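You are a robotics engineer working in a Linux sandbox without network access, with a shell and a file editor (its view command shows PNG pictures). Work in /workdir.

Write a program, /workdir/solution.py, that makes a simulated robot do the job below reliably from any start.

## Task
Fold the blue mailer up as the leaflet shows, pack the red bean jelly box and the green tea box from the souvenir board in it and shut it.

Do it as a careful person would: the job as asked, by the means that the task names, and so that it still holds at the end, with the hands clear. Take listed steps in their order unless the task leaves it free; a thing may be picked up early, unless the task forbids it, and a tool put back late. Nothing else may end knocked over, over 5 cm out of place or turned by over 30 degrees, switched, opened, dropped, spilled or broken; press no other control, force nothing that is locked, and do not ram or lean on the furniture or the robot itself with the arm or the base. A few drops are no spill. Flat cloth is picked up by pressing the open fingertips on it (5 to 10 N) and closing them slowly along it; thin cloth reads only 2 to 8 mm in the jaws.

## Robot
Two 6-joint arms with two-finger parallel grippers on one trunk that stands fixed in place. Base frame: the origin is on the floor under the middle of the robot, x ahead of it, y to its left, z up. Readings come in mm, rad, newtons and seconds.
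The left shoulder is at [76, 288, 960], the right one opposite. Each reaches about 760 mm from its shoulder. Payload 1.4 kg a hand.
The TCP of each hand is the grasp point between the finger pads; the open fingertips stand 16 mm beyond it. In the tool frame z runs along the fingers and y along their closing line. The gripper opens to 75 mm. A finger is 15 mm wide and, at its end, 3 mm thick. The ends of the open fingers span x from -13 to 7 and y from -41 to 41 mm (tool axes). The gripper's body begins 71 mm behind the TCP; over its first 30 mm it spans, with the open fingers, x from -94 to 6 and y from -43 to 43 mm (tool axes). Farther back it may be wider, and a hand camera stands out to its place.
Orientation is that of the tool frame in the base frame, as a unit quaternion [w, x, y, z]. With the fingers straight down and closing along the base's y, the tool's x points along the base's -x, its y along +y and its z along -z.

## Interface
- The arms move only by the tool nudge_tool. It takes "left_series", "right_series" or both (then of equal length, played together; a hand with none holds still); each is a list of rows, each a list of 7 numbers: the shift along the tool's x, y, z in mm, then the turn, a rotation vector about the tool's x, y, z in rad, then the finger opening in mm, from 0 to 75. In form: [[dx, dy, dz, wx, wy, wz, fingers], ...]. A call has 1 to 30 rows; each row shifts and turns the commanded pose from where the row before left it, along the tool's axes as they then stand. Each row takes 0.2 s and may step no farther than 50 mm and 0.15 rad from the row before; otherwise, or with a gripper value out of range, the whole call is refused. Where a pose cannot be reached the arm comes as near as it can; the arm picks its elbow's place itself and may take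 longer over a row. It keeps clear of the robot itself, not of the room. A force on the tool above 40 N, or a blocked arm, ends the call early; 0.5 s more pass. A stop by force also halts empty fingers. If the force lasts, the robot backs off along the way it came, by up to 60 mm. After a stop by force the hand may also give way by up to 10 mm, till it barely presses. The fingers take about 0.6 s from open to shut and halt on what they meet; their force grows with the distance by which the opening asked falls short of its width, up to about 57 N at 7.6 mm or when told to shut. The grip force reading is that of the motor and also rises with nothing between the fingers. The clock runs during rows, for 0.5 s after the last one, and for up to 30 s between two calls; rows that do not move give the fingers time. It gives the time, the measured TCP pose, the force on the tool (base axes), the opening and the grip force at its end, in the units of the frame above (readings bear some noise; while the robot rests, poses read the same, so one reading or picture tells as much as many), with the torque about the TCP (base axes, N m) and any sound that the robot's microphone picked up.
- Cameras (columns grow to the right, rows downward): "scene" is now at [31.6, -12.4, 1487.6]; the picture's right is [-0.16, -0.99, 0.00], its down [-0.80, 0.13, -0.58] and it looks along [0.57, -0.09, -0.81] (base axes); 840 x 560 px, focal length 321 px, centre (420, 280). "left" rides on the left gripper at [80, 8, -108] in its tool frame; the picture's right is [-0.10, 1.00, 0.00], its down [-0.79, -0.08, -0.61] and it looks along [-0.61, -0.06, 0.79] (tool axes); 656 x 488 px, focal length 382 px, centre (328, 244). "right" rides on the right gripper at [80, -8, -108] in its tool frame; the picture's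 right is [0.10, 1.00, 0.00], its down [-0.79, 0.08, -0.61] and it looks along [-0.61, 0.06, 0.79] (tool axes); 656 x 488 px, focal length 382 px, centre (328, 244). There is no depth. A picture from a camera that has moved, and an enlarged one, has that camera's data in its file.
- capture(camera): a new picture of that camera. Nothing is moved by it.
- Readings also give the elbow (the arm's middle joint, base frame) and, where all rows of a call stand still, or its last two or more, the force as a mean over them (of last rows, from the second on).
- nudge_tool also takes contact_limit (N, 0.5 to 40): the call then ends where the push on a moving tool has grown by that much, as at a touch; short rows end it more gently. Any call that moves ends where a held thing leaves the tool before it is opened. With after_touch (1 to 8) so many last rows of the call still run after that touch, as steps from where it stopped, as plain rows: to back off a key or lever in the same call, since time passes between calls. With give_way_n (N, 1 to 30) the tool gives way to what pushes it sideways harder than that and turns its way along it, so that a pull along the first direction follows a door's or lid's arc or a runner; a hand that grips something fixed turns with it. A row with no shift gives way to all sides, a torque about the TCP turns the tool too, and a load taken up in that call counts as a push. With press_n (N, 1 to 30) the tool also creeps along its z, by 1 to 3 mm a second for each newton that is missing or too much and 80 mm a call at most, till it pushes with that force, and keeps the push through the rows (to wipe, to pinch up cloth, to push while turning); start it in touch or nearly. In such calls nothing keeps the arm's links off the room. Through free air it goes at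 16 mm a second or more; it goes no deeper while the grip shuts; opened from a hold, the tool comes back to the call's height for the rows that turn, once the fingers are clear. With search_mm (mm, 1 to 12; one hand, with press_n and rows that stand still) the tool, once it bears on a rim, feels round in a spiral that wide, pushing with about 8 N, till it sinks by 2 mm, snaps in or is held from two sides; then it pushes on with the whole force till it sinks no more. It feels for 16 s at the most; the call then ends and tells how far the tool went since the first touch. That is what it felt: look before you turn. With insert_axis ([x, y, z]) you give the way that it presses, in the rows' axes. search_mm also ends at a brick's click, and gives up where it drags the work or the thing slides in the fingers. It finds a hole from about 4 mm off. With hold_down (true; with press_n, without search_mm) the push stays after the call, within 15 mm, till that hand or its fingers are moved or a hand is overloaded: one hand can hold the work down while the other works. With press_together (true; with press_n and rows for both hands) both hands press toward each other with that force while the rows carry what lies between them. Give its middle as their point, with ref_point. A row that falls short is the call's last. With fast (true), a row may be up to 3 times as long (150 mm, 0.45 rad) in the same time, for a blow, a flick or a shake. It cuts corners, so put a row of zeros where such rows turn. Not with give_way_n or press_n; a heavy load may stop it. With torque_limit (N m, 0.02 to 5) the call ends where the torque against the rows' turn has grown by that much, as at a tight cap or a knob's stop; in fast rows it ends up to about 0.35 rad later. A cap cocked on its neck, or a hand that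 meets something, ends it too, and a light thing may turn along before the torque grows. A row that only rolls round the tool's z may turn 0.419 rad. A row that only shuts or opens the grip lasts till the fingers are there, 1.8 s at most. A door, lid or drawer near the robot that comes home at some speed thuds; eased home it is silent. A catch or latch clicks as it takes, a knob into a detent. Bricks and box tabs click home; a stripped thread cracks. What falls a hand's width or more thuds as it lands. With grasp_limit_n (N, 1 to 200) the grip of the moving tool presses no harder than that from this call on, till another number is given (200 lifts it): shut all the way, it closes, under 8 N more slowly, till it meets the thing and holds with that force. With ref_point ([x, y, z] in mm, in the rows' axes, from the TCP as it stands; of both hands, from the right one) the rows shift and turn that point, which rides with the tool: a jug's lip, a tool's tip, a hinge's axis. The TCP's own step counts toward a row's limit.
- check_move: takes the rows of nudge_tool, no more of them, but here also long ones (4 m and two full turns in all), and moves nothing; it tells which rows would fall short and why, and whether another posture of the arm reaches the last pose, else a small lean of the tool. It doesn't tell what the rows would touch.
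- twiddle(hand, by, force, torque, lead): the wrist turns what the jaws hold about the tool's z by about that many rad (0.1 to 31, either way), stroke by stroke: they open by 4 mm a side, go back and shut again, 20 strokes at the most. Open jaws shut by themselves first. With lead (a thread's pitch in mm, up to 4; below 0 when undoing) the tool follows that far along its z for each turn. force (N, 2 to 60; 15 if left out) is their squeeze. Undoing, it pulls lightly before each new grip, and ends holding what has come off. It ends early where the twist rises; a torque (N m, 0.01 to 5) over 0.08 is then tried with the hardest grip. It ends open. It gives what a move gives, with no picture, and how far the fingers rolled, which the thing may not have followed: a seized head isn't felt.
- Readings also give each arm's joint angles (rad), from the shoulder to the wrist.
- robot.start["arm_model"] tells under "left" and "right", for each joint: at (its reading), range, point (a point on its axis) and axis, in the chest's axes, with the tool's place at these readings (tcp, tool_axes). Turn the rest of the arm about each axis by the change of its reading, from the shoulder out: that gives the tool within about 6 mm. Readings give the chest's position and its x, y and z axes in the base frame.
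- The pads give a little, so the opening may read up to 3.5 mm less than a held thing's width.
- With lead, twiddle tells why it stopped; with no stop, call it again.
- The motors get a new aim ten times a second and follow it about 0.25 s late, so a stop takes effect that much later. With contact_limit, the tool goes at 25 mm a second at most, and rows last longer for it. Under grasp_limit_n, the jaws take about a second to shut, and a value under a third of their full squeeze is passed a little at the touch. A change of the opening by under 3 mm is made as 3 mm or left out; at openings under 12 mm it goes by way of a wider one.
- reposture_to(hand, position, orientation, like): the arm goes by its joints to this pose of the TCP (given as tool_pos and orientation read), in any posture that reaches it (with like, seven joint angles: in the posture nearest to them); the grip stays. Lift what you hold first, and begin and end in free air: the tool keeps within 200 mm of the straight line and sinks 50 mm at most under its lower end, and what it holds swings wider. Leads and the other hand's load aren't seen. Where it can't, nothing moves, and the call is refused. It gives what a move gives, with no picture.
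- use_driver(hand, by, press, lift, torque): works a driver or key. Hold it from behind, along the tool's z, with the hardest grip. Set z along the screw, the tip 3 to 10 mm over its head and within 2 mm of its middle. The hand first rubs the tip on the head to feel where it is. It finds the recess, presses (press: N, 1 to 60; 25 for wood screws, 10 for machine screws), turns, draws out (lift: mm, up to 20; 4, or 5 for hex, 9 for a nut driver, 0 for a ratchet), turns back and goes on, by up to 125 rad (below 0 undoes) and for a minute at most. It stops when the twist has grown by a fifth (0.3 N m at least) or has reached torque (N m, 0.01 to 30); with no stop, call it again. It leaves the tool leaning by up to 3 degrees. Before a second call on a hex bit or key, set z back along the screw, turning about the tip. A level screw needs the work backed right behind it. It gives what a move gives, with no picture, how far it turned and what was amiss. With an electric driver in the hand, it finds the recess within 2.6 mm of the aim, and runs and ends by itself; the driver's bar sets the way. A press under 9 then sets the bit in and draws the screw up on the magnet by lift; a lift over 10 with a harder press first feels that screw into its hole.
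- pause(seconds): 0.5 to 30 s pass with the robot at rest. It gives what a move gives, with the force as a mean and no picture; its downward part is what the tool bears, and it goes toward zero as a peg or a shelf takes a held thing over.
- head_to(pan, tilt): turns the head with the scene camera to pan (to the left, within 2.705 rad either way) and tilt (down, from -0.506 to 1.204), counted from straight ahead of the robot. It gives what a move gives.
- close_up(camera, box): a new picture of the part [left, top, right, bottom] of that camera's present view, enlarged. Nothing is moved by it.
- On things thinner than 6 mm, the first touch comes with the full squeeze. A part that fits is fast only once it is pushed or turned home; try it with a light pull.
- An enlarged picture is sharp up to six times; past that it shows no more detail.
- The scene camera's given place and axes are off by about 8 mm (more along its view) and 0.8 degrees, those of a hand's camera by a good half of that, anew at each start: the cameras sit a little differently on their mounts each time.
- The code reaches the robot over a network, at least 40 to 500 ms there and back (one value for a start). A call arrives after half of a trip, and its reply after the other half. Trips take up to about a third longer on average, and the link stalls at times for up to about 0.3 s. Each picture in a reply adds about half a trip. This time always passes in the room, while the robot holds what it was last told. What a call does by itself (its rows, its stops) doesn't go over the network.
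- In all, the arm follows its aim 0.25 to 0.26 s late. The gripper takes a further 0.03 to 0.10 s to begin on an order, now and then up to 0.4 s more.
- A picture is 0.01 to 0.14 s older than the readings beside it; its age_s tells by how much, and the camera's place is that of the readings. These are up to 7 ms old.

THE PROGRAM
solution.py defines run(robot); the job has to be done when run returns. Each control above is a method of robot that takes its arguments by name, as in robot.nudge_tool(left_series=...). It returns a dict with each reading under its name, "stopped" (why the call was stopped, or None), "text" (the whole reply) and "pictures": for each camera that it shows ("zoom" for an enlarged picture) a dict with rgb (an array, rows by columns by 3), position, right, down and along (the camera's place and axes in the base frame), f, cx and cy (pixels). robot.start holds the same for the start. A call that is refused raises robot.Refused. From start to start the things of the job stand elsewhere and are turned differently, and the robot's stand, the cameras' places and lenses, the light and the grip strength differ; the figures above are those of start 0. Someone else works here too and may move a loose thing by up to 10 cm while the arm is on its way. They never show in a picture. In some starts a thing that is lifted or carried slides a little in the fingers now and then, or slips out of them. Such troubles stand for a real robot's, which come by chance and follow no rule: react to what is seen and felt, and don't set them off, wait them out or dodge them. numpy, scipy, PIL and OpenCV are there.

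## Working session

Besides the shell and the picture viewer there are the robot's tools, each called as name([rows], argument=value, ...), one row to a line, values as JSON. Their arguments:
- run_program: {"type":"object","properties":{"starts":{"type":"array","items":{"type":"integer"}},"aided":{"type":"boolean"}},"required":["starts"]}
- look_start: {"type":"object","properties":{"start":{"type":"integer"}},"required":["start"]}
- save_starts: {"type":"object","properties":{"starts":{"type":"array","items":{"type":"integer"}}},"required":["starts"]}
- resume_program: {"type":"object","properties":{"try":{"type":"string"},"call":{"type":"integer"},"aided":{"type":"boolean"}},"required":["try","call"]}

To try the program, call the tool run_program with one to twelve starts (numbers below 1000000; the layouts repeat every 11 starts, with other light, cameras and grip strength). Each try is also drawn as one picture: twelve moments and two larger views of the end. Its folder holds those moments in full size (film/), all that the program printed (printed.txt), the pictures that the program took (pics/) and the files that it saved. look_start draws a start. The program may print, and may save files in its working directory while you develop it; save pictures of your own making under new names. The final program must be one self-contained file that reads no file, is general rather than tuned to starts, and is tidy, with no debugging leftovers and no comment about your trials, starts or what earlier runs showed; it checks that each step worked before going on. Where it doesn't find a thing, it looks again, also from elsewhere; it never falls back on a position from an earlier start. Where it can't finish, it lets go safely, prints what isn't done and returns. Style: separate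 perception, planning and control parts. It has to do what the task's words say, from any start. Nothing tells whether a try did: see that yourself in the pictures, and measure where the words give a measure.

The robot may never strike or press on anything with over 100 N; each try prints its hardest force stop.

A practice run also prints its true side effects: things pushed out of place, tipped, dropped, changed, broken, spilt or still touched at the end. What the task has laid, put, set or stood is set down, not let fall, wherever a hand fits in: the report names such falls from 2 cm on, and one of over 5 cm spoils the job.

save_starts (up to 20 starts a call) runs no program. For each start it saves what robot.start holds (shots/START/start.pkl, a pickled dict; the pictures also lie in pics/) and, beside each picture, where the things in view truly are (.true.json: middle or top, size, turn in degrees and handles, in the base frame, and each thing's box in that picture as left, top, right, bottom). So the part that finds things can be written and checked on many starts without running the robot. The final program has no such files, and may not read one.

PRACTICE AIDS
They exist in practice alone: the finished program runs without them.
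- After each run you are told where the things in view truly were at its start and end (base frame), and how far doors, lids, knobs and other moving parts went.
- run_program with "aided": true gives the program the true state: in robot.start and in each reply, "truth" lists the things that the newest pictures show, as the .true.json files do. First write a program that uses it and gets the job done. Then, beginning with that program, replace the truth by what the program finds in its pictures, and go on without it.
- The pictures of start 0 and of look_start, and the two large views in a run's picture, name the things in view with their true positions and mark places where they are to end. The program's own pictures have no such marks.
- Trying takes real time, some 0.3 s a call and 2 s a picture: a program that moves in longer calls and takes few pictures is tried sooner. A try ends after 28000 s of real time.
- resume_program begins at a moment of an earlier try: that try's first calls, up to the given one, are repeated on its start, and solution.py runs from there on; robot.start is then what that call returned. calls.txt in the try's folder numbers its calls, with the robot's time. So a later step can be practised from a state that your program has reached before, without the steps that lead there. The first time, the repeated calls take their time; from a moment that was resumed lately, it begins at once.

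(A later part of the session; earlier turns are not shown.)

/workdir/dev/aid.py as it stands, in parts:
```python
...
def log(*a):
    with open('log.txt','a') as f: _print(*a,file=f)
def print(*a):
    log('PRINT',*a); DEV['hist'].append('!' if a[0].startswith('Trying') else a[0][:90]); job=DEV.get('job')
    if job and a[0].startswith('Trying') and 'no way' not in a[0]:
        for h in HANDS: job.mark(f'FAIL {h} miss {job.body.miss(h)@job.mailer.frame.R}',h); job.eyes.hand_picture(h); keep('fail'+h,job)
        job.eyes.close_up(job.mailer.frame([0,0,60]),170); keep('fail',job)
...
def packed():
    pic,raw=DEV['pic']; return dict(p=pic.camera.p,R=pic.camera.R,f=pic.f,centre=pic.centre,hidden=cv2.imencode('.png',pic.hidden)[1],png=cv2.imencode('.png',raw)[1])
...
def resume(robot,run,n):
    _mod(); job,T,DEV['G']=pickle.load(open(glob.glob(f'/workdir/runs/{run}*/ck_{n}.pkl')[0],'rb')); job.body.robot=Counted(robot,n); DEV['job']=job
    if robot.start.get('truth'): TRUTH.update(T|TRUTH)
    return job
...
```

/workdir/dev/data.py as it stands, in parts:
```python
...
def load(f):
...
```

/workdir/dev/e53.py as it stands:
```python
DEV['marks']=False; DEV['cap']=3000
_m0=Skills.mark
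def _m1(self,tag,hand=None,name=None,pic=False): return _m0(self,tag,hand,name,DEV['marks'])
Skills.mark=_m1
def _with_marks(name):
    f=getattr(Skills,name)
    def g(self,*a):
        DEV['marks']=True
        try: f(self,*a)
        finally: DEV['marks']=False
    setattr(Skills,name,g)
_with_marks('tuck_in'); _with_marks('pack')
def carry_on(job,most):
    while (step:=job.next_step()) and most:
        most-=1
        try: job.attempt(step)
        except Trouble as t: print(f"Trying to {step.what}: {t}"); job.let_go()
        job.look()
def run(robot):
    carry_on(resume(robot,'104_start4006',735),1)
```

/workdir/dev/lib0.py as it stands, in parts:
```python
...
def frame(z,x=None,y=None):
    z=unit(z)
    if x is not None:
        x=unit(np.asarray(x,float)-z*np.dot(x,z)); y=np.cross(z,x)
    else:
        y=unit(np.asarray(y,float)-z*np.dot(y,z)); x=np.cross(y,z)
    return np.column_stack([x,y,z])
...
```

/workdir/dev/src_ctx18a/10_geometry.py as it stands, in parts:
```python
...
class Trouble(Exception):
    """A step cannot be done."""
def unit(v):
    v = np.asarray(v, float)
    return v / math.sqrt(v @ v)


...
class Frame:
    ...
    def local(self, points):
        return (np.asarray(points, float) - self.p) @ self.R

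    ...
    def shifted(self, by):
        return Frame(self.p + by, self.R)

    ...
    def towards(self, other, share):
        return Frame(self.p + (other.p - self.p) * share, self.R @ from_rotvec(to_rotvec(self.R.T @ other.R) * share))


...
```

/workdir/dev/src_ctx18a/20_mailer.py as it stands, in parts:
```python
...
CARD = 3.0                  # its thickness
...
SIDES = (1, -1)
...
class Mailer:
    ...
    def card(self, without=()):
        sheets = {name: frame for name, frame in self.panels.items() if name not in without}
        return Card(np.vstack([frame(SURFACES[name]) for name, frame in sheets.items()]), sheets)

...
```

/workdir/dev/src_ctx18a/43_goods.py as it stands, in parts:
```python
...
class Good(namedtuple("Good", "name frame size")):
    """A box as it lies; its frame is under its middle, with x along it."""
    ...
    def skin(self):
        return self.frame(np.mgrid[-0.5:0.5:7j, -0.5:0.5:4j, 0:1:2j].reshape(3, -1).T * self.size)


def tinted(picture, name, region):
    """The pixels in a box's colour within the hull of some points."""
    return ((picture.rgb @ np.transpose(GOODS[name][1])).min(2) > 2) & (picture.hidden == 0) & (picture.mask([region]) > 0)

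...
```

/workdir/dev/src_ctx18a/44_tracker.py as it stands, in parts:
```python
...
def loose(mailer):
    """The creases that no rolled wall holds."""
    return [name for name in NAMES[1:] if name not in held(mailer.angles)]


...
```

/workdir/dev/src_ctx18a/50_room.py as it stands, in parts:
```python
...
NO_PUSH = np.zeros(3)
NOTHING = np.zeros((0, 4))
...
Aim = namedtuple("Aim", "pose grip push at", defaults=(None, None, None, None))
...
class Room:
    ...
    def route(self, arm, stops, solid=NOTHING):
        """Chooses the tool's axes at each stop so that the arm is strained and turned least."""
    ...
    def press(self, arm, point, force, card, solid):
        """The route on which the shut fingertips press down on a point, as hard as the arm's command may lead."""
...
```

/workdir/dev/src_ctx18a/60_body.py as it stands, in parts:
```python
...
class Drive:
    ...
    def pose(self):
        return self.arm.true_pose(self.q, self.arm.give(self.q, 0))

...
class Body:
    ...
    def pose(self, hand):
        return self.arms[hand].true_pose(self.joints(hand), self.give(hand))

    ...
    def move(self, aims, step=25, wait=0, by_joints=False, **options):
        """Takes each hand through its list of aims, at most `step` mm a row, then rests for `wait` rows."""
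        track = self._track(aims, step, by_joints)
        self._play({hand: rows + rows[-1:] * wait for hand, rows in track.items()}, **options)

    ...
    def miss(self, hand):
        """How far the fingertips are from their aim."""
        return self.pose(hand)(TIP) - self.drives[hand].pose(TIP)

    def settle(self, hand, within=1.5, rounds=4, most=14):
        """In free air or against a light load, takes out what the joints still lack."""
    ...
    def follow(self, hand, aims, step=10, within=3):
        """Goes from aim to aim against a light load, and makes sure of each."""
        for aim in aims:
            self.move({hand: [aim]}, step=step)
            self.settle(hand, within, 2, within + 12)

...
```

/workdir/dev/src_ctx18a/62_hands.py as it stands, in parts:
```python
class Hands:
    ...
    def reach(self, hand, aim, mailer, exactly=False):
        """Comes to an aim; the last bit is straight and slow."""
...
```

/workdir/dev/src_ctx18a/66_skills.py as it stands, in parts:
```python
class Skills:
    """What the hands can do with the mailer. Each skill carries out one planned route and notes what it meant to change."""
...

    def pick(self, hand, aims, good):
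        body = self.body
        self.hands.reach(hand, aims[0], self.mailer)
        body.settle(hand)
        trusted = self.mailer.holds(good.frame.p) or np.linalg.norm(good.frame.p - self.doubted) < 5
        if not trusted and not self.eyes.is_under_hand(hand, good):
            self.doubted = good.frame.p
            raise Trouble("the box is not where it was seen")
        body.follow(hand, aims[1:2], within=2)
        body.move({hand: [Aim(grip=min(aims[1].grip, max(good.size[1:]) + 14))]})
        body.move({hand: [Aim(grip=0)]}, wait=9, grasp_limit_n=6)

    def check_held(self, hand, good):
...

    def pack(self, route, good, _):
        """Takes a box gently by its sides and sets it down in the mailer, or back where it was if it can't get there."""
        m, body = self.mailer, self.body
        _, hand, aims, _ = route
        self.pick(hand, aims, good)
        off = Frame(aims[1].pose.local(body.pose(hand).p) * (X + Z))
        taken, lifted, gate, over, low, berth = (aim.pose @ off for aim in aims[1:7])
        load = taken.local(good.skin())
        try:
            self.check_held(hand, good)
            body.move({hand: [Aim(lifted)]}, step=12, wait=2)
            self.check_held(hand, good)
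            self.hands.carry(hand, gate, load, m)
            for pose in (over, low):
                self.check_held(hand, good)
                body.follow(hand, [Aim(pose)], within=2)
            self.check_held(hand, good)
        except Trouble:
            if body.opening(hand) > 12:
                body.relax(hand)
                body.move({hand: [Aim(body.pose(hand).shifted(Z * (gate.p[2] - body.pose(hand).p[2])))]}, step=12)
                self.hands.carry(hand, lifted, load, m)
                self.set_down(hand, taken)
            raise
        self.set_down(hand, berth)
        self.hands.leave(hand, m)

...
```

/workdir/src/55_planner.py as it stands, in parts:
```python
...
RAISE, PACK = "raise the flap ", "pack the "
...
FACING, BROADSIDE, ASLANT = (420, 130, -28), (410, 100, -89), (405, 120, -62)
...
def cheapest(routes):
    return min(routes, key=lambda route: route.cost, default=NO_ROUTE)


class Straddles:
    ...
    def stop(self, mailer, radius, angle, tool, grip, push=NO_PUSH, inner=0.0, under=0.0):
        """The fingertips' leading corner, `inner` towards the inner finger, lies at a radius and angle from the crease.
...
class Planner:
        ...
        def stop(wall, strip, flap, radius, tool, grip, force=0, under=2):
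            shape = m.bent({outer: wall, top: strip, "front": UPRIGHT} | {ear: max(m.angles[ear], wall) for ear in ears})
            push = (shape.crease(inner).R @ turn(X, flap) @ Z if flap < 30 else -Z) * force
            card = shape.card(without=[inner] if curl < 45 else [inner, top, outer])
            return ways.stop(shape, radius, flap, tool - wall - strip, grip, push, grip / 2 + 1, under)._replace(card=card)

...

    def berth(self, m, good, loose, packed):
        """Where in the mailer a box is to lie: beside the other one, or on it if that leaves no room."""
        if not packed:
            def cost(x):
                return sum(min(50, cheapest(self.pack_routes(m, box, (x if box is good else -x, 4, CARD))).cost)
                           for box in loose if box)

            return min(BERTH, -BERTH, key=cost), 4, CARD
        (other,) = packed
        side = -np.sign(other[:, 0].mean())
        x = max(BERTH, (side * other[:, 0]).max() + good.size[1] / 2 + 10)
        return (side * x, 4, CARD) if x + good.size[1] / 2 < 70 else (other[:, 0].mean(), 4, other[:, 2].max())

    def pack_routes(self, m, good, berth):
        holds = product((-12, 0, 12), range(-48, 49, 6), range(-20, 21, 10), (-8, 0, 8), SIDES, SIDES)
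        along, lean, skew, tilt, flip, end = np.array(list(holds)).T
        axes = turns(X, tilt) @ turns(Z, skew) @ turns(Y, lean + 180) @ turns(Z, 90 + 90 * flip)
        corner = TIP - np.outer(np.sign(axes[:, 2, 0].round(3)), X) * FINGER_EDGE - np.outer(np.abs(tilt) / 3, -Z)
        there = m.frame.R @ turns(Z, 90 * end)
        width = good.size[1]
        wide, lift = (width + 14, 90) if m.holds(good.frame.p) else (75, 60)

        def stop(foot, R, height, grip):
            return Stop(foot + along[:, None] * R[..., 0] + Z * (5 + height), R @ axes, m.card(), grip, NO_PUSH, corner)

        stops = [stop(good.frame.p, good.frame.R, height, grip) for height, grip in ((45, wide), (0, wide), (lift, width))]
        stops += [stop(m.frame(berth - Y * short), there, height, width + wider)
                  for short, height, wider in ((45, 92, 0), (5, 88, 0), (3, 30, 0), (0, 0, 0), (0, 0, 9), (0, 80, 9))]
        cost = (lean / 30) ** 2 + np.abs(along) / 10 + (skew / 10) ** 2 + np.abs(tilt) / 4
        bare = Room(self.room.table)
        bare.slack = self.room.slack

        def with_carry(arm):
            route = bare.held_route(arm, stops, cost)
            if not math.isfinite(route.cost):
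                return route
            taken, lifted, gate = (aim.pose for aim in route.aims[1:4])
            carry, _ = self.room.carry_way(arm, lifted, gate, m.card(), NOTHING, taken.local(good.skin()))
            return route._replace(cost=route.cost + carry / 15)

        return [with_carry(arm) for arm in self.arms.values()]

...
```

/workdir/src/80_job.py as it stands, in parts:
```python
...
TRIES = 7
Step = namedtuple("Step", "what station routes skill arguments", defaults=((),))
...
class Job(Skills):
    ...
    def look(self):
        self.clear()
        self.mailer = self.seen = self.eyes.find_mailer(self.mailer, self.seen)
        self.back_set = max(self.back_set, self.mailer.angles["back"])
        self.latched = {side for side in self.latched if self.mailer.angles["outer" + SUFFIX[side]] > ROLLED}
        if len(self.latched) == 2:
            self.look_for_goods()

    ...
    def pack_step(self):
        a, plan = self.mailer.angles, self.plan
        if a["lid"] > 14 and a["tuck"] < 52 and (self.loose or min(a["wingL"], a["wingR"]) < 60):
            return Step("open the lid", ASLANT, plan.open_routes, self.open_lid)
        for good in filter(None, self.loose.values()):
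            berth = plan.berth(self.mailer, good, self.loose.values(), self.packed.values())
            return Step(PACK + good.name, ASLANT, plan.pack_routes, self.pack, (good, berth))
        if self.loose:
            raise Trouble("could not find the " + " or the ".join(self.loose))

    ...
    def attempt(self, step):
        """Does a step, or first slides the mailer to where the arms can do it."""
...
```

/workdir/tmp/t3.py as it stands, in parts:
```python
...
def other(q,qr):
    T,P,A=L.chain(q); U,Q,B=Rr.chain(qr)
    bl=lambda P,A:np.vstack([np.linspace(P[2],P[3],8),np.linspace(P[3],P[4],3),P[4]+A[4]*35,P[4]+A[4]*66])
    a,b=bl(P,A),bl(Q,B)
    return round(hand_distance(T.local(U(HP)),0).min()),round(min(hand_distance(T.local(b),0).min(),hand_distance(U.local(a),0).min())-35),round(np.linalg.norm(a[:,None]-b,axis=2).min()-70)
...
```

```bash
cd /workdir && cat > /tmp/gaps.py <<'E'
import glob,re,numpy as np
pat=re.compile(r'GOOD (\w+) \(array\(\[\s*([-\d.]+)\s*,\s*([-\d.]+)\s*\]\), (-?\d+), array\(\[\s*([\d.]+)\s*,\s*([\d.]+)')
out=[]
for f in sorted(glob.glob('runs/*/log.txt')):
    last={}; gs=[]
    for l in open(f):
        m=pat.match(l)
        if m: last[m[1]]=list(map(float,m.groups()[1:]))
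        if l.startswith('STEP pack the red') and len(last)==2:
            r,g=last['red'],last['gre']
            pts=(np.mgrid[-.5:.5:15j,-.5:.5:7j].reshape(2,-1).T*g[3:5])@[1,1j]*np.exp(1j*np.radians(g[2]))+g[0]+1j*g[1]
            loc=(pts-r[0]-1j*r[1])*np.exp(-1j*np.radians(r[2]))
            b=np.abs(loc.real)<16
            gs.append(round(np.abs(loc.imag[b]).min()-r[4]/2) if b.any() else 999)
    if gs: out.append(f.split('/')[1].replace('start','')+':'+','.join(map(str,dict.fromkeys(gs))))
print(' '.join(out))
E
python /tmp/gaps.py; grep -n -A14 "STEP pack the gre" runs/104_start5001/log.txt | cut -c1-170 | head -24;  grep -n -A10 "STEP pack the red" runs/104_start5009/log.txt | cut -c1-170 | head -30
```

```text
083_22:60 083_23:49 083_24:63 083_25:55 083_27:64 083_28:52 083_30:62 083_32:999 085_33:60 085_34:49 085_35:63 085_36:56 085_37:60 085_38:64 085_39:51 085_41:62 085_42:59 085_43:14 086_44:61 086_46:63 086_47:55 086_48:60 086_49:64 086_50:52 086_51:58 086_52:61 086_53:59 086_54:55 086_62:58 087_55:60 087_56:49 087_57:63 087_58:55 087_59:60 087_60:64 087_61:51 087_63:60 087_64:59 087_65:55 087_67:49 088_66:60 088_68:63 088_69:55 088_70:60 088_71:65 088_72:52 088_74:59 088_75:59 088_76:55 088_83:52 088_84:60 089_106:57 089_117:60 089_128:57 089_77:61 089_78:52 089_79:63 089_80:55 089_81:60 089_82:66 089_85:60,59 089_94:51 089_96:61 091_3001:59 091_3002:55 091_3003:59 091_3004:49 091_3005:63 091_3006:56 091_3007:60 091_3008:64 091_3009:52 104_2010:11,2 104_4006:63 104_5001:25 104_5009:60,59 104_5011:52 104_6000:64 104_6004:59 104_6005:55 104_6006:60 104_6007:49 104_6009:56 104_6015:59
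234:STEP pack the green tea box: right 3.9 3.9 #640 t=1369
235-  pick #646 [273  35  17] g75/0 F2,3 
236-  pick #648 [273  35  17] g55/0 F2,2 
237-  pick #650 [274  34  16] g42/8 F3,2 gx=465
238-  pack #652 [272  34  76] g42/8 F4,3 gz=815
239-  STOP 654 stopped in row 10 (right hand): the held thing left the tool; the commanded pose is now th
240-PRINT Trying to pack the green tea box: the box is not in the fingers as it should be
241-  FAIL left miss [0. 0. 0.] #655 [-319 -139  223] g42/0 F1,14 gt=3 gw=-141 gx=446 gy=-66 gz=758
242-  FAIL right miss [ 0.2 -1.   0.2] #657 [ 29 -35 105] g0/17 F14,1 
243-SAW #670 0.80  
244-GOOD gre (array([445.6, -60.5]), 38, array([76.6, 42.3, 20.9])) err [ 1.2 -0.1 -3. ]
245:STEP pack the green tea box: right 3.8 3.8 #674 t=1422
246-  pick #680 [236  17  14] g75/0 F6,2 
247-  pick #682 [236  18  15] g56/0 F5,3 
248-  pick #684 [233  20  17] g42/7 F3,3 
249-  pack #686 [233  22  78] g42/7 F4,2 gx=448 gz=819
250-  pack #694 [ 29   8 101] g42/7 F12,1 gw=-178 gx=427 gy=143 gz=843
251-  pack #698 [28 12 48] g42/8 F10,2 gx=430 gy=147 gz=791
252-  set_down #700 [32 12  9] g42/7 F5,1 gt=0 gy=142 gz=753
253-  set_down #702 [29 14 92] g52/0 F3,2 
254-SAW #708 0.74  
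255-GOOD gre (array([425. , 147.1]), 2, array([75.8, 42.1, 21. ])) err [-1.1 -0.4 -1. ]
256-STEP fold in the lid's wingL: left 2.8 2.8 #711 t=1480
257-  take #714 [ 23 -58  41] g19/0 F6,1
184:STEP pack the red bean jelly box: right 6.4 6.4 #482 t=910
185-  pick #488 [411  56  16] g75/0 F3,3 back=89 front=89 innerL=90 innerR=98 lid=0 outerL=90 outerR=90 topL=90 topR=81 x=417 y=92 yaw=-95
186-  pick #490 [410  57  16] g48/0 F3,3 
187-  pick #492 [409  57  16] g32/6 F3,3 
188-  STOP 494 stopped in row 7 (right hand): the held thing left the tool; the commanded pose is now the
189-  pack #495 [409  56  76] g0/20 F3,1 ry=-321 tuck=18
190-PRINT Trying to pack the red bean jelly box: the box is not in the fingers as it should be
191-  FAIL left miss [-0. -0. -0.] #496 [-388 -173  237] g0/36 F1,3 
192-  FAIL right miss [-0.8 -0.7  0.1] #498 [409  56  76] g0/20 F3,1 
193-SAW #511 0.82  
194-GOOD red (array([ 447.7, -317.4]), 29, array([81.2, 33.8, 20.8])) err [0.9 0.4 0. ]
--
196:STEP pack the red bean jelly box: right 6.4 6.4 #519 t=943
197-  pick #526 [413  56  16] g74/0 F4,2 
198-  pick #528 [413  58  17] g48/0 F3,2 
199-  pick #530 [412  58  17] g33/6 F3,3 
200-  pack #532 [410  60  80] g33/5 F3,1 rx=442 rz=814
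201-  pack #540 [-28  -3 102] g32/6 F14,2 fearL=90 rt=2 rw=175 rx=421 ry=120 rz=834
202-  pack #544 [-28  -1  41] g32/5 F3,1 rx=423 rz=772
203-  set_down #546 [-28  -1  15] g33/6 F5,2 rt=0 rx=425 rz=748
204-  set_down #548 [-30   4  97] g43/0 F9,2 
205-SAW #555 0.84  
206-GOOD red (array([429.1, 122.3]), -4, array([84.8, 33.9, 21. ])) err [-1.6  0.2  0. ]
```

```bash
cd /workdir && ls runs/104_start2010 | grep -v pkl | head; ls runs/104_start2010/film | head -20; ls runs/104_start2010 | grep ck_ | sort -t_ -k2 -n | tail -12 | tr '\n' ' '; sed -n 1,28p src/10_geometry.py; sed -n 43,59p src/42_scene.py; sed -n 223,233p src/55_planner.py; python - <<'E'
import json,glob
f=sorted(glob.glob('/workdir/shots/8/pics/*scene*.true.json')+glob.glob('/workdir/shots/8/*scene*.true.json'))
for t in (json.load(open(f[0])) if f else []):
    if 'mailer ' not in t.get('name',''): print({k:t[k] for k in t if k in('name','centre','size','yaw','top')})
E
```

```text
calls.txt
film
film.png
log.txt
pics
printed.txt
solution.py
00_0s.png
01_133s.png
02_417s.png
03_571s.png
04_897s.png
05_1182s.png
06_1333s.png
07_1438s.png
08_1545s.png
09_1601s.png
10_1654s.png
11_1669s.png
ck_534.pkl ck_559.pkl ck_574.pkl ck_610.pkl ck_658.pkl ck_684.pkl ck_728.pkl ck_770.pkl ck_816.pkl ck_864.pkl ck_911.pkl ck_955.pkl """Folds the blue mailer up, packs the red bean jelly box and the green tea box in it, and shuts it.

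The arms and the scene camera are first calibrated on the flat blank. From then on the robot looks at the mailer,
does the first thing that is not yet as the leaflet shows, and looks again: front and back wall up, ears in, side
walls up and rolled until they click, boxes in, the lid's wings and tuck flap in, lid shut.

Parts: geometry, models of the mailer and the arms, perception, planning, control, and the job.
"""
import math
import re
from collections import Counter, namedtuple
from contextlib import suppress
from functools import lru_cache
from itertools import product

import cv2
import numpy as np
from scipy.spatial import cKDTree
from scipy.spatial.transform import Rotation

# ---------------------------------------------------------------------------
# Geometry (millimetres; angles in degrees unless they are joint angles)
# ---------------------------------------------------------------------------
X, Y, Z = np.eye(3)
HANDS = ("left", "right")
OTHER = dict(zip(HANDS, HANDS[::-1]))


def map_table(picture, blank):
    """The table top's outline, and points on the rims of the things that lie on it beside the blank."""
    view = TopView(picture, blank.frame.p[2])
    shade = np.log(cv2.GaussianBlur(view.rgb, (0, 0), 1) + 10)
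    card = grown(view.covered(blank.outlines()), 6)
    unlike = shade - np.median(shade[grown(card, 10) & ~card & view.seen], 0)
    light = unlike.mean(2)
    slope = np.linalg.norm(np.gradient(shade, axis=(0, 1)), axis=0).max(2)
    bare = (np.abs(unlike - light[..., None]).max(2) < 0.15) & (np.abs(light + 0.1) < 0.55) & (slope < 0.045) & view.seen
    labels = cv2.connectedComponents(grown(bare | card, -3).astype(np.uint8))[1]
    bare = grown(grown(bare, -5) & (labels == np.median(labels[card])), 5) & ~card
    outline = cv2.convexHull(view.points[bare, :2].astype(np.float32))[:, 0]
    rims = grown(view.covered([outline]) & view.seen, -8) & ~card & (slope > 0.055)
    labels = cv2.connectedComponents(grown(rims, 3).astype(np.uint8))[1]
    return outline, thinned(view.points[rims & (np.bincount(labels[rims], minlength=1)[labels] > 150)], 14)


    def sweep_routes(self, m, name, to, rest):
        now, r = m.angles[name], LENGTH[name] - 10
        way, up = np.sign(to - now), np.sign(m.crease(name).R[2, 0])
        stops = [poke(m, name, -14 * up, now, radius, way * 14) for radius in (r + 25, r)]
        stops += [poke(m, name, up * np.interp(angle, (0, 90), (-13, -6)), angle, r, way * 5, way * strength(name) / r)
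                  for angle in np.linspace(now + way * 8, to, 2 + int(abs(to - now) / 25))]
        stops += [poke(m, name, 0, angle, r, way * under) for angle, under in (((to + rest) / 2, 8), (rest, 18))]
        return self.poke_routes(m, stops, [(-PANELS[name].outward[0] * x, 0, x / 100) for x in (0, 30, 60)])

    # The side walls.
Traceback (most recent call last):
  File "<stdin>", line 4, in <module>
AttributeError: 'str' object has no attribute 'get'
```

View /workdir/runs/104_start2010/film/07_1438s.png

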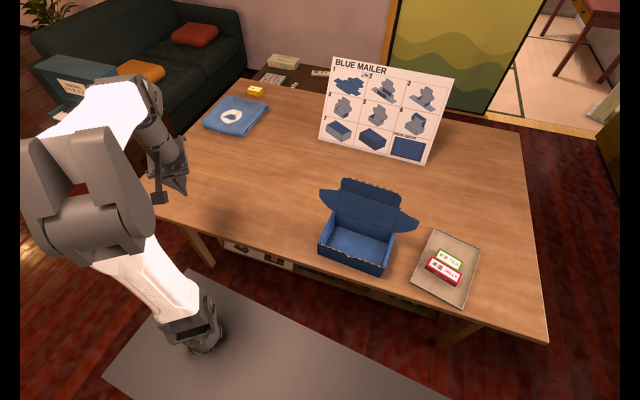

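```bash
cd /workdir && python - <<'E'
def sub(f,a,b):
    s=open(f).read(); assert s.count(a)==1,(f,a,s.count(a)); open(f,'w').write(s.replace(a,b))
sub('src/43_goods.py','''.reshape(3, -1).T * self.size)
''','''.reshape(3, -1).T * self.size)

    def is_crowded_by(self, other):
        """Whether an open finger would come down on another box."""
        return (np.abs(self.frame.local(other.skin())[:, :2]) < (28, 44)).all(1).any()
''')
sub('src/55_planner.py','''    def berth(self, m, good, loose, packed):
''','''    def part_routes(self, m, good, other):
        away = unit((good.frame.p - other.frame.p) * (X + Y))
        top = good.frame.p + Z * (good.size[2] + 4) - away * 5
        routes = [self.room.press(arm, top, 6, m.card(), NOTHING) for arm in self.arms.values()]
        return [route._replace(aims=route.aims + [Aim(aim.pose.shifted(away * 35)) for aim in route.aims]) for route in routes]

    def berth(self, m, good, loose, packed):
''')
sub('src/66_skills.py','''    def pick(self, hand, aims, good):
''','''    def part(self, route, *_):
        """The fingertips rest lightly on a box and draw it away from the other one."""
        _, hand, (on, away), _ = route
        self.hands.reach(hand, on._replace(pose=on.pose.shifted(Z * 25), push=NO_PUSH), self.mailer)
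        self.body.settle(hand)
        self.body.move({hand: [on, away, Aim(push=NO_PUSH), Aim(away.pose.shifted(Z * 40))]}, step=4)

    def pick(self, hand, aims, good):
''')
sub('src/66_skills.py','''        body.follow(hand, aims[1:2], within=2)
        body.move({hand: [Aim(grip=min(''','''        body.follow(hand, aims[1:2], within=2)
        if body.miss(hand)[2] > 7:
            raise Trouble("a finger has come down on something")
        body.move({hand: [Aim(grip=min(''')
sub('src/80_job.py','''        for good in filter(None, self.loose.values()):
            berth = plan.berth(self.mailer, good, self.loose.values(), self.packed.values())
            return Step(PACK + good.name, ASLANT, plan.pack_routes, self.pack, (good, berth))
''','''        goods = list(filter(None, self.loose.values()))
        part = Step("part the boxes", ASLANT, plan.part_routes, self.part)
        if len(goods) == 2 and Good.is_crowded_by(*goods) and self.tries[part.what] < 4:
            return part._replace(arguments=goods[::-1] if self.tries[part.what] % 2 else goods)
        if goods:
            berth = plan.berth(self.mailer, goods[0], goods, self.packed.values())
            return Step(PACK + goods[0].name, ASLANT, plan.pack_routes, self.pack, (goods[0], berth))
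''')
sub('src/55_planner.py','''                return sum(min(50, cheapest(self.pack_routes(m, box, (x if box is good else -x, 4, CARD))).cost)
                           for box in loose if box)
''','''                return sum(min(50, cheapest(self.pack_routes(m, box, (x if box is good else -x, 4, CARD))).cost)
                           for box in loose)
''')
E
sed -n 70,82p src/55_planner.py
cat > dev/e56.py <<'E'
_with_marks('part')
def run(robot):
    carry_on(resume(robot,'104_start2010',728),5)
E
bash dev/mk.sh dev/e53.py dev/e56.py
```

```text
    def with_holder(self, m, route, stops, spots, force=15):
        """Adds the other hand, pressing on one of the spots (x, y, cost), to a route."""
        if not math.isfinite(route.cost):
            return route
        solid, card = arm_solid(self.arms[route.hand], route.aims), swept(stops)
        points = [m.frame([x, y, RIM_HEIGHT if abs(x) == RIM else CARD + 4]) for x, y, _ in spots]
        holds = [self.room.press(self.arms[OTHER[route.hand]], point, force, card, solid) for point in points]
        costs = [hold.cost + spot[2] for hold, spot in zip(holds, spots)]
        return route._replace(cost=route.cost + min(costs), hold=holds[np.argmin(costs)].aims)

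    def poke_routes(self, m, stops, spots):
        return [self.with_holder(m, route, stops, spots) for route in self.free_routes(stops)]
```

resume_program(try="104_start2010", call=728, aided=true)

```text
start 2010: the program ran to its end; ended at 1519 s after 108 calls; force stops 1, the hardest at 40 N; side effects: none; picture: runs/108_start2010/film.png
truly, at the start (base frame, mm): blue mailer middle [451.0, 256.0, 744.0], turned -89.0 degrees; red bean jelly box middle [445.0, -146.0, 759.0], turned -98.0 degrees; blue mailer inside top [455.0, 256.0, 746.0], turned -89.0 degrees; green tea box middle [542.0, -159.0, 758.0], turned -98.0 degrees; blue mailer front wall middle [362.0, 255.0, 744.0], turned to 0.0 degrees (shut 90.0, open 0.0); blue mailer right front ear middle [365.0, 140.0, 744.0], turned to -0.0 degrees (shut 90.0, open 0.0); blue mailer right outer wall middle [453.0, 130.0, 744.0], turned to -0.0 degrees (shut 90.0, open 0.0); blue mailer right wall top middle [453.0, 94.0, 744.0], turned to 0.0 degrees (shut 90.0, open 0.0); blue mailer left front ear middle [361.0, 370.0, 744.0], turned to -0.0 degrees (shut 90.0, open 0.0); blue mailer right inner wall middle [454.0, 59.0, 744.0], turned to 0.0 degrees (shut 90.0, open 0.0); blue mailer back wall middle [540.0, 257.0, 744.0], turned to -0.0 degrees (shut 90.0, open 0.0); blue mailer right back ear middle [540.0, 142.0, 744.0], turned to 0.0 degrees (shut 90.0, open 0.0); blue mailer left outer wall middle [449.0, 382.0, 744.0], turned to -0.0 degrees (shut 90.0, open 0.0); blue mailer left wall top middle [448.0, 418.0, 744.0], turned to 0.0 degrees (shut 90.0, open 0.0); blue mailer left back ear middle [537.0, 372.0, 744.0], turned to 0.0 degrees (shut 90.0, open 0.0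); blue mailer lid middle [627.0, 259.0, 744.0], turned to -0.0 degrees (shut 90.0, open 0.0)
truly, at the end (base frame, mm): blue mailer middle [438.0, 102.0, 744.0], turned -88.0 degrees; red bean jelly box middle [459.0, -145.0, 759.0], turned -103.0 degrees; blue mailer inside top [442.0, 102.0, 746.0], turned -88.0 degrees; green tea box middle [518.0, -156.0, 758.0], turned -103.0 degrees; blue mailer left lid wing middle [493.0, 210.0, 864.0], turned to 0.1 degrees (shut 90.0, open 0.0); blue mailer left wall top middle [436.0, 192.0, 810.0], turned to 83.3 degrees (shut 90.0, open 0.0); blue mailer left outer wall middle [435.0, 196.0, 777.0], turned to 89.6 degrees (shut 90.0, open 0.0); blue mailer left inner wall middle [436.0, 188.0, 778.0], turned to 96.0 degrees (shut 90.0, open 0.0); blue mailer tuck flap middle [494.0, 104.0, 948.0], turned to 6.3 degrees (shut 90.0, open 0.0)
truly, parts that move: blue mailer front wall turns from 90 (shut) to 0 (open) degrees: 0 at the start, -0.4 to 141.3 on the way, 89.1 at the end; blue mailer right front ear turns from 90 (shut) to 0 (open) degrees: -0 at the start, -10.2 to 151.5 on the way, 89.5 at the end; blue mailer right outer wall turns from 90 (shut) to 0 (open) degrees: -0 at the start, -0.1 to 90.4 on the way, 89.6 at the end; blue mailer right wall top turns from 90 (shut) to 0 (open) degrees: 0 at the start, -0.3 to 99.6 on the way, 83.7 at the end; blue mailer left front ear turns from 90 (shut) to 0 (open) degrees: -0 at the start, -12.3 to 154.5 on the way, 89.5 at the end; blue mailer right inner wall turns from 90 (shut) to 0 (open) degrees: 0 at the start, 0 to 109.8 on the way, 95.6 at the end; blue mailer back wall turns from 90 (shut) to 0 (open) degrees: -0 at the start, -0 to 157 on the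 way, 89.4 at the end; blue mailer right back ear turns from 90 (shut) to 0 (open) degrees: 0 at the start, -61.1 to 143 on the way, 89.5 at the end
DONE part-boxes part-boxes part-boxes part-boxes pack-red ! cpu 16 wall 1717
```

```bash
cd /workdir && cat runs/108_start2010/log.txt | cut -c1-200
```

```text
STEP part the boxes: right -0.3 -0.3 #728 t=1391
  part #733 [245 -16  66] g0/39 F3,2 back=89 bearR=90 fearR=90 front=89 gw=-103 gx=496 gy=-153 gz=758 innerL=96 innerR=96 outerR=90 rw=-103 rx=459 ry=-145 rz=759 topR=84 tuck=6 x=438 y=102 yaw=-88
SAW #738 0.70 back=89 bearL=90 bearR=90 fearL=90 fearR=90 front=88 innerL=96 innerR=96 outerL=90 outerR=90 topL=83 topR=83 tuck=4 wingL=-3 x=441 y=104 yaw=-88 
GOOD red (array([ 462.2, -144.6]), 78, array([89.1, 35. , 21. ])) err [ 1.3 -0.3 -0.5]
GOOD gre (array([ 500.2, -152.3]), 78, array([68.3, 37.1, 20.1])) err [ 2.2 -0.1  0. ]
STEP part the boxes: right -0.3 -0.3 #746 t=1411
  part #750 [268  79  63] g0/39 F3,2 bearL=90 gx=500
SAW #755 0.71  
GOOD red (array([ 462.4, -144.6]), 78, array([89.1, 35.1, 21. ])) err [ 1.4 -0.4 -0.5]
GOOD gre (array([ 503.8, -152.8]), 79, array([68.5, 37.3, 20.1])) err [ 1.8 -0.5  0. ]
STEP part the boxes: right -0.3 -0.3 #763 t=1432
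  part #768 [245 -15  66] g0/39 F3,2 
SAW #773 0.72  
GOOD red (array([ 461.9, -144.6]), 78, array([89.1, 35.1, 21. ])) err [ 0.9 -0.3 -0.5]
GOOD gre (array([ 503.6, -152.7]), 79, array([68.4, 37.4, 20.1])) err [ 1.7 -0.4  0. ]
STEP part the boxes: right -0.3 -0.3 #781 t=1457
  part #789 [268  86  75] g0/38 F4,2 gx=515 gy=-157
SAW #794 0.73  
GOOD red (array([ 462. , -144.5]), 78, array([89.1, 35. , 21. ])) err [ 1.  -0.3 -0.5]
GOOD gre (array([ 518.3, -156.7]), 78, array([68.5, 37.4, 20.1])) err [ 1.3 -0.4  0. ]
STEP pack the red bean jelly box: right 3.1 3.1 #802 t=1482
  pick #811 [242  16  27] g74/0 F20,2 
PRINT Trying to pack the red bean jelly box: a finger has come down on something
  FAIL left miss [ 1.1  1.1 -1.2] #813 [-393 -142  225] g0/0 F2,20 gx=517 topL=83
  FAIL right miss [-1.6  2.6 11.9] #815 [242  16  27] g74/0 F20,2 
SAW #828 0.75  
GOOD red (array([ 462.5, -144.2]), 78, array([89.1, 35. , 21. ])) err [ 1.5  0.  -0.5]
GOOD gre (array([ 521.8, -155.2]), 78, array([68.6, 37.4, 20.1])) err [1.8 0.1 0. ]
```

```bash
cd /workdir && python - <<'E'
def sub(f,a,b):
    s=open(f).read(); assert s.count(a)==1,(f,a,s.count(a)); open(f,'w').write(s.replace(a,b))
sub('src/43_goods.py','''    def is_crowded_by(self, other):
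        """Whether an open finger would come down on another box."""
        return (np.abs(self.frame.local(other.skin())[:, :2]) < (28, 44)).all(1).any()
''','''    def in_hand(self, tool):
        """Its skin in the frame of a tool that has shut on it."""
        skin = tool.local(self.skin())
        return skin - skin.mean(0) * Y

    def gaps(self, others):
        """How much room other boxes leave for a finger on either side of it."""
        x, y, _ = self.frame.local(np.reshape([other.skin() for other in others], (-1, 3))).T
        return np.array([np.abs(y[(np.abs(x) < 18) & (side * y > 0)]).min(initial=100) for side in SIDES]) - self.size[1] / 2
''')
sub('src/55_planner.py','''    def pack_routes(self, m, good, berth):
''','''    def pack_routes(self, m, good, berth, others=()):
''')
sub('src/55_planner.py','''else (75, 60)

''','''else (75, 60)
        gaps = good.gaps(others)
        crowded = np.maximum(0, (wide - width) / 2 - np.maximum(gaps / 2 - 2, gaps - 12))       # a finger goes down the gap
        start = good.frame(-Y * np.dot(SIDES, crowded))

''')
sub('src/55_planner.py','''[stop(good.frame.p, good.frame.R, height, grip) for''','''[stop(start, good.frame.R, height, grip) for''')
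sub('src/55_planner.py','''        cost = (lean / 30) ** 2 + np.abs(along) / 10 + (skew / 10) ** 2 + np.abs(tilt) / 4
''','''        cost = (lean / 30) ** 2 + (np.abs(along) / 10 + (skew / 10) ** 2 + np.abs(tilt) / 4) * (1 + crowded.max() / 3)
''')
sub('src/55_planner.py','NOTHING, taken.local(good.skin()))','NOTHING, good.in_hand(taken))')
sub('src/55_planner.py','self.room.press(arm, top, 6,','self.room.press(arm, top, 12,')
sub('src/66_skills.py','load = taken.local(good.skin())','load = good.in_hand(taken)')
sub('src/66_skills.py','def pack(self, route, good, _):','def pack(self, route, good, *_):')
sub('src/80_job.py','''        if len(goods) == 2 and Good.is_crowded_by(*goods) and self.tries[part.what] < 4:
            return part._replace(arguments=goods[::-1] if self.tries[part.what] % 2 else goods)
        if goods:
            berth = plan.berth(self.mailer, goods[0], goods, self.packed.values())
            return Step(PACK + goods[0].name, ASLANT, plan.pack_routes, self.pack, (goods[0], berth))
''','''        if goods:
            good, *others = goods
            if self.tries[part.what] < TRIES and good.gaps(others).min() < min(20, 8 + 3 * self.tries[PACK + good.name]):
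                return part._replace(arguments=goods if self.tries[part.what] % 3 == 2 else goods[::-1])
            berth = plan.berth(self.mailer, good, goods, self.packed.values())
            return Step(PACK + good.name, ASLANT, plan.pack_routes, self.pack, (good, berth, others))
''')
E
grep -n "^SIDES" src/*.py
cat > dev/e56.py <<'E'
def part(self, route, *_):
    _, hand, (on, away), _ = route
    log('AX',on.pose.R.T.round(2).tolist(),on.push)
    self.hands.reach(hand, on._replace(pose=on.pose.shifted(Z * 25), push=NO_PUSH), self.mailer)
    self.body.settle(hand)
    for a in [on._replace(push=NO_PUSH),on]+[Aim(on.pose.towards(away.pose,s)) for s in (.33,.66,1)]:
        self.body.move({hand:[a]},step=4); log('   miss',self.body.miss(hand),self.body.reply[hand+'_force'])
    self.body.move({hand: [Aim(push=NO_PUSH), Aim(away.pose.shifted(Z * 40))]}, step=4)
Skills.part=part
_with_marks('part')
def run(robot):
    carry_on(resume(robot,'104_start2010',728),5)
E
bash dev/mk.sh dev/e53.py dev/e56.py
```

```text
src/20_mailer.py:13:SIDES = (1, -1)
```

resume_program(try="104_start2010", call=728, aided=true)

```text
start 2010: the program ran to its end; ended at 1640 s after 182 calls; force stops 0; side effects: none; picture: runs/109_start2010/film.png
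truly, at the start (base frame, mm): blue mailer middle [451.0, 256.0, 744.0], turned -89.0 degrees; red bean jelly box middle [445.0, -146.0, 759.0], turned -98.0 degrees; blue mailer inside top [455.0, 256.0, 746.0], turned -89.0 degrees; green tea box middle [542.0, -159.0, 758.0], turned -98.0 degrees; blue mailer front wall middle [362.0, 255.0, 744.0], turned to 0.0 degrees (shut 90.0, open 0.0); blue mailer right front ear middle [365.0, 140.0, 744.0], turned to -0.0 degrees (shut 90.0, open 0.0); blue mailer right outer wall middle [453.0, 130.0, 744.0], turned to -0.0 degrees (shut 90.0, open 0.0); blue mailer right wall top middle [453.0, 94.0, 744.0], turned to 0.0 degrees (shut 90.0, open 0.0); blue mailer left front ear middle [361.0, 370.0, 744.0], turned to -0.0 degrees (shut 90.0, open 0.0); blue mailer right inner wall middle [454.0, 59.0, 744.0], turned to 0.0 degrees (shut 90.0, open 0.0); blue mailer back wall middle [540.0, 257.0, 744.0], turned to -0.0 degrees (shut 90.0, open 0.0); blue mailer right back ear middle [540.0, 142.0, 744.0], turned to 0.0 degrees (shut 90.0, open 0.0); blue mailer left outer wall middle [449.0, 382.0, 744.0], turned to -0.0 degrees (shut 90.0, open 0.0); blue mailer left wall top middle [448.0, 418.0, 744.0], turned to 0.0 degrees (shut 90.0, open 0.0); blue mailer left back ear middle [537.0, 372.0, 744.0], turned to 0.0 degrees (shut 90.0, open 0.0); blue mailer lid middle [627.0, 259.0, 744.0], turned to -0.0 degrees (shut 90.0, open 0.0)
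truly, at the end (base frame, mm): blue mailer middle [442.0, 102.0, 744.0], turned -89.0 degrees; red bean jelly box middle [448.0, 134.0, 756.0], turned -178.0 degrees; blue mailer inside top [446.0, 102.0, 746.0], turned -89.0 degrees; green tea box middle [449.0, 72.0, 755.0], turned -179.0 degrees; blue mailer left wall top middle [440.0, 192.0, 809.0], turned to 84.7 degrees (shut 90.0, open 0.0); blue mailer left lid wing middle [475.0, 181.0, 865.0], turned to 99.0 degrees (shut 90.0, open 0.0); blue mailer left outer wall middle [440.0, 195.0, 777.0], turned to 89.6 degrees (shut 90.0, open 0.0); blue mailer left inner wall middle [440.0, 188.0, 778.0], turned to 94.7 degrees (shut 90.0, open 0.0); blue mailer tuck flap middle [499.0, 103.0, 948.0], turned to 6.3 degrees (shut 90.0, open 0.0)
truly, parts that move: blue mailer front wall turns from 90 (shut) to 0 (open) degrees: 0 at the start, 0 to 90.9 on the way, 89.1 at the end; blue mailer right front ear turns from 90 (shut) to 0 (open) degrees: -0 at the start, -0 to 89.5 on the way, 89.5 at the end; blue mailer right outer wall turns from 90 (shut) to 0 (open) degrees: -0 at the start, -0 to 89.6 on the way, 89.6 at the end; blue mailer right wall top turns from 90 (shut) to 0 (open) degrees: 0 at the start, 0 to 83.8 on the way, 83.8 at the end; blue mailer left front ear turns from 90 (shut) to 0 (open) degrees: -0 at the start, -0 to 89.5 on the way, 89.5 at the end; blue mailer right inner wall turns from 90 (shut) to 0 (open) degrees: 0 at the start, 0 to 95.6 on the way, 95.6 at the end; blue mailer back wall turns from 90 (shut) to 0 (open) degrees: -0 at the start, -0 to 91.2 on the way, 89.7 at the end; blue mailer right back ear turns from 90 (shut) to 0 (open) degrees: 0 at the start, 0 to 0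 on the way, 0 at the end
DONE part-boxes pack-red pack-green fold-wingL fold-wingR cpu 19 wall 393
```

```bash
cd /workdir && cat runs/109_start2010/log.txt | cut -c1-160
```

```text
STEP part the boxes: right -0.3 -0.3 #728 t=1391
AX [[-0.5, 0.87, 0.0], [0.87, 0.5, 0.0], [0.0, 0.0, -1.0]] [ -0.  -0. -12.]
  part #731 [257  45  26] g0/39 F2,2 back=89 front=89 gw=-103 gx=496 gy=-153 gz=758 innerL=96 innerR=96 outerL=90 outerR=90 rw=-103 rx=460 ry=-145 rz=759 topL=8
   miss [-0.4  0.3 -0.2] [-0.8, -0.8, 1.6]
  part #734 [257  45  23] g0/38 F14,3 fearR=90
   miss [-0.4 -0.3 -3.2] [6.1, 1.0, 13.1]
  part #737 [259  45  22] g0/38 F14,3 
   miss [-11.8   0.7  -3.7] [-8.7, 0.0, 11.2]
  part #740 [258  45  23] g0/38 F14,2 
   miss [-22.8   3.2  -3.2] [-7.7, 0.2, 12.2]
  part #743 [259  47  23] g0/39 F15,2 
   miss [-32.9   4.7  -3.2] [-8.7, 1.3, 12.6]
  part #746 [267  79  63] g0/38 F4,3 gw=-101 gx=509 gy=-157
SAW #751 0.71 back=89 bearL=90 bearR=90 fearL=90 fearR=90 front=88 innerL=96 innerR=96 outerL=90 outerR=90 topL=83 topR=83 tuck=4 wingL=-3 x=441 y=104 yaw=-88 
GOOD red (array([ 463., -145.]), 78, array([89.2, 35. , 21. ])) err [ 1.   0.3 -0.5]
GOOD gre (array([ 512.6, -156.2]), 79, array([68.5, 37.4, 20.1])) err [1.6 0.1 0. ]
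STEP pack the red bean jelly box: right 3.0 3.0 #759 t=1414
  pick #763 [241   0  14] g75/0 F3,3 
  pick #766 [241   1  13] g49/0 F3,2 rx=452
  pick #769 [241   1  13] g36/4 F1,2 rx=447 ry=-143
  pack #772 [243  -2  70] g36/5 F4,2 bearL=90 rx=444 rz=815
  pack #777 [-29   3  98] g36/4 F13,2 fearL=90 rw=-178 rx=438 ry=132 rz=841
  pack #782 [-28   6  32] g36/4 F9,3 rx=440 rz=775
  set_down #785 [-31   7  11] g36/4 F5,2 rx=442 ry=134 rz=756
  set_down #788 [-32  11  94] g46/0 F7,3 
SAW #795 0.72  
GOOD red (array([446.1, 134.1]), 3, array([85.6, 36.2, 21.1])) err [ 2.2 -0.6 -0.5]
GOOD gre (array([ 511.4, -155.8]), 79, array([68.9, 38.5, 20.4])) err [0.5 0.5 0. ]
STEP pack the green tea box: right 3.8 3.8 #802 t=1463
  pick #811 [266  60  15] g75/0 F7,2 
  pick #814 [268  60  15] g52/0 F2,1 
  pick #817 [268  60  14] g38/5 F2,1 
  pack #820 [267  60  70] g38/5 F4,3 gz=814
  pack #826 [29 -6 99] g38/5 F2,2 gw=-178 gx=440 gy=75 gz=844
  pack #829 [30 -5 40] g38/5 F2,2 gz=786
  set_down #832 [30 -3  9] g38/5 F7,2 gx=443 gy=73 gz=755
  set_down #835 [32  2 89] g49/0 F4,2 
SAW #842 0.70  
GOOD gre (array([440.9,  73.3]), 2, array([75.7, 39.9, 21. ])) err [-4.1 -0.5  0. ]
STEP fold in the lid's wingL: left 2.6 2.6 #845 t=1515
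  take #852 [ 21 -56  42] g18/0 F8,2
  take #853 [ 21 -56  42] g3/50 F4,2
  take #854 [ 21 -57  42] g3/50 F4,2
  sweep #858 [-122   74  114] g0/0 F11,14
  sweep #859 [-123   53  113] g0/0 F10,14
  sweep #860 [-120   38  113] g0/0 F2,14
  sweep #861 [-113   25  112] g0/0 F9,15
  sweep #862 [-98  14 112] g0/0 F7,15
  sweep #863 [-80  10 113] g0/0 F10,14
  sweep #864 [-61  14 116] g0/0 F6,14
  sweep #865 [-46  29 120] g0/0 F4,14
  sweep #866 [-37  45 118] g0/0 F5,13
  sweep #868 [-89   9 115] g0/0 F7,14
SAW #876 0.62 wingL=100 
STEP fold in the lid's wingR: right 2.5 2.5 #876 t=1577
  take #880 [-20 -58  40] g19/0 F4,3
  take #881 [-20 -58  40] g2/50 F6,3
  take #882 [-20 -58  40] g2/50 F4,3
  sweep #887 [125  72 117] g0/34 F5,14
  sweep #888 [124  50 114] g0/34 F7,15
  sweep #889 [122  37 113] g0/34 F10,16
  sweep #892 [112  23 113] g0/34 F5,15
  sweep #893 [ 95  12 113] g0/34 F6,15
  sweep #895 [ 76  12 118] g0/34 F3,15
  sweep #896 [ 60  17 119] g0/34 F9,13
  sweep #898 [ 45  28 120] g0/34 F3,14
  sweep #899 [ 35  43 119] g0/34 F9,14
  sweep #901 [ 88   5 115] g0/34 F7,14
SAW #910 0.70 tuck=7 wingR=100 x=445 
```

```bash
cd /workdir && python - <<'E'
def sub(f,a,b):
    s=open(f).read(); assert s.count(a)==1,(f,a,s.count(a)); open(f,'w').write(s.replace(a,b))
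sub('src/55_planner.py','''        routes = [self.room.press(arm, top, 12, m.card(), NOTHING) for arm in self.arms.values()]
        return [route._replace(aims=route.aims + [Aim(aim.pose.shifted(away * 35)) for aim in route.aims]) for route in routes]
''','''        route = cheapest(self.room.press(arm, top, 6, m.card(), NOTHING) for arm in self.arms.values())
        drawn = [Aim(aim.pose.shifted(away * 30), push=aim.push + away * 6) for aim in route.aims]
        return [route._replace(aims=route.aims + drawn)]
''')
sub('src/66_skills.py','''        _, hand, (on, away), _ = route
        self.hands.reach(hand, on._replace(pose=on.pose.shifted(Z * 25), push=NO_PUSH), self.mailer)
        self.body.settle(hand)
        self.body.move({hand: [on, away, Aim(push=NO_PUSH), Aim(away.pose.shifted(Z * 40))]}, step=4)
''','''        _, hand, (on, drawn), _ = route
        self.hands.reach(hand, on._replace(pose=on.pose.shifted(Z * 25), push=NO_PUSH), self.mailer)
        self.body.settle(hand)
        self.body.move({hand: [on, drawn, Aim(), Aim(push=NO_PUSH), Aim(drawn.pose.shifted(Z * 40))]}, step=4)
''')
E
cat > dev/e56.py <<'E'
_with_marks('part')
def run(robot):
    job=resume(robot,'104_start2010',728); job.tries['part the boxes']=2
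    carry_on(job,1)
    job.attempt(Step("part the boxes", ASLANT, job.plan.part_routes, job.part, list(job.loose.values())[::-1])); job.look()
    carry_on(job,2)
E
bash dev/mk.sh dev/e53.py dev/e56.py
```

```text
(no output)
```

resume_program(try="104_start2010", call=728, aided=true)

```text
start 2010: the program ran to its end; ended at 1552 s after 134 calls; force stops 0; side effects: none; picture: runs/110_start2010/film.png
truly, at the start (base frame, mm): blue mailer middle [451.0, 256.0, 744.0], turned -89.0 degrees; red bean jelly box middle [445.0, -146.0, 759.0], turned -98.0 degrees; blue mailer inside top [455.0, 256.0, 746.0], turned -89.0 degrees; green tea box middle [542.0, -159.0, 758.0], turned -98.0 degrees; blue mailer front wall middle [362.0, 255.0, 744.0], turned to 0.0 degrees (shut 90.0, open 0.0); blue mailer right front ear middle [365.0, 140.0, 744.0], turned to -0.0 degrees (shut 90.0, open 0.0); blue mailer right outer wall middle [453.0, 130.0, 744.0], turned to -0.0 degrees (shut 90.0, open 0.0); blue mailer right wall top middle [453.0, 94.0, 744.0], turned to 0.0 degrees (shut 90.0, open 0.0); blue mailer left front ear middle [361.0, 370.0, 744.0], turned to -0.0 degrees (shut 90.0, open 0.0); blue mailer right inner wall middle [454.0, 59.0, 744.0], turned to 0.0 degrees (shut 90.0, open 0.0); blue mailer back wall middle [540.0, 257.0, 744.0], turned to -0.0 degrees (shut 90.0, open 0.0); blue mailer right back ear middle [540.0, 142.0, 744.0], turned to 0.0 degrees (shut 90.0, open 0.0); blue mailer left outer wall middle [449.0, 382.0, 744.0], turned to -0.0 degrees (shut 90.0, open 0.0); blue mailer left wall top middle [448.0, 418.0, 744.0], turned to 0.0 degrees (shut 90.0, open 0.0); blue mailer left back ear middle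 [537.0, 372.0, 744.0], turned to 0.0 degrees (shut 90.0, open 0.0); blue mailer lid middle [627.0, 259.0, 744.0], turned to -0.0 degrees (shut 90.0, open 0.0)
truly, at the end (base frame, mm): blue mailer middle [438.0, 102.0, 744.0], turned -88.0 degrees; red bean jelly box middle [443.0, 133.0, 756.0], turned -178.0 degrees; blue mailer inside top [442.0, 102.0, 746.0], turned -88.0 degrees; green tea box middle [443.0, 75.0, 755.0], turned -177.0 degrees; blue mailer left lid wing middle [493.0, 210.0, 864.0], turned to 0.1 degrees (shut 90.0, open 0.0); blue mailer left wall top middle [435.0, 192.0, 810.0], turned to 83.3 degrees (shut 90.0, open 0.0); blue mailer left front ear middle [404.0, 191.0, 776.0], turned to 89.5 degrees (shut 90.0, open 0.0); blue mailer left outer wall middle [435.0, 195.0, 777.0], turned to 89.6 degrees (shut 90.0, open 0.0); blue mailer left inner wall middle [436.0, 188.0, 778.0], turned to 96.0 degrees (shut 90.0, open 0.0); blue mailer tuck flap middle [494.0, 104.0, 948.0], turned to 6.3 degrees (shut 90.0, open 0.0)
truly, parts that move: blue mailer front wall turns from 90 (shut) to 0 (open) degrees: 0 at the start, 0 to 89.2 on the way, 89.2 at the end; blue mailer right front ear turns from 90 (shut) to 0 (open) degrees: -0 at the start, -0 to 89.5 on the way, 89.5 at the end; blue mailer right outer wall turns from 90 (shut) to 0 (open) degrees: -0 at the start, -0 to 89.6 on the way, 89.6 at the end; blue mailer right wall top turns from 90 (shut) to 0 (open) degrees: 0 at the start, 0 to 83.7 on the way, 83.7 at the end; blue mailer left front ear turns from 90 (shut) to 0 (open) degrees: -0 at the start, -0 to 89.5 on the way, 89.5 at the end; blue mailer right inner wall turns from 90 (shut) to 0 (open) degrees: 0 at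 the start, 0 to 95.6 on the way, 95.6 at the end; blue mailer back wall turns from 90 (shut) to 0 (open) degrees: -0 at the start, -0 to 89.4 on the way, 89.4 at the end; blue mailer right back ear turns from 90 (shut) to 0 (open) degrees: 0 at the start, 0 to 0 on the way, 0 at the end
DONE part-boxes part-boxes pack-red pack-green cpu 12 wall 196
```

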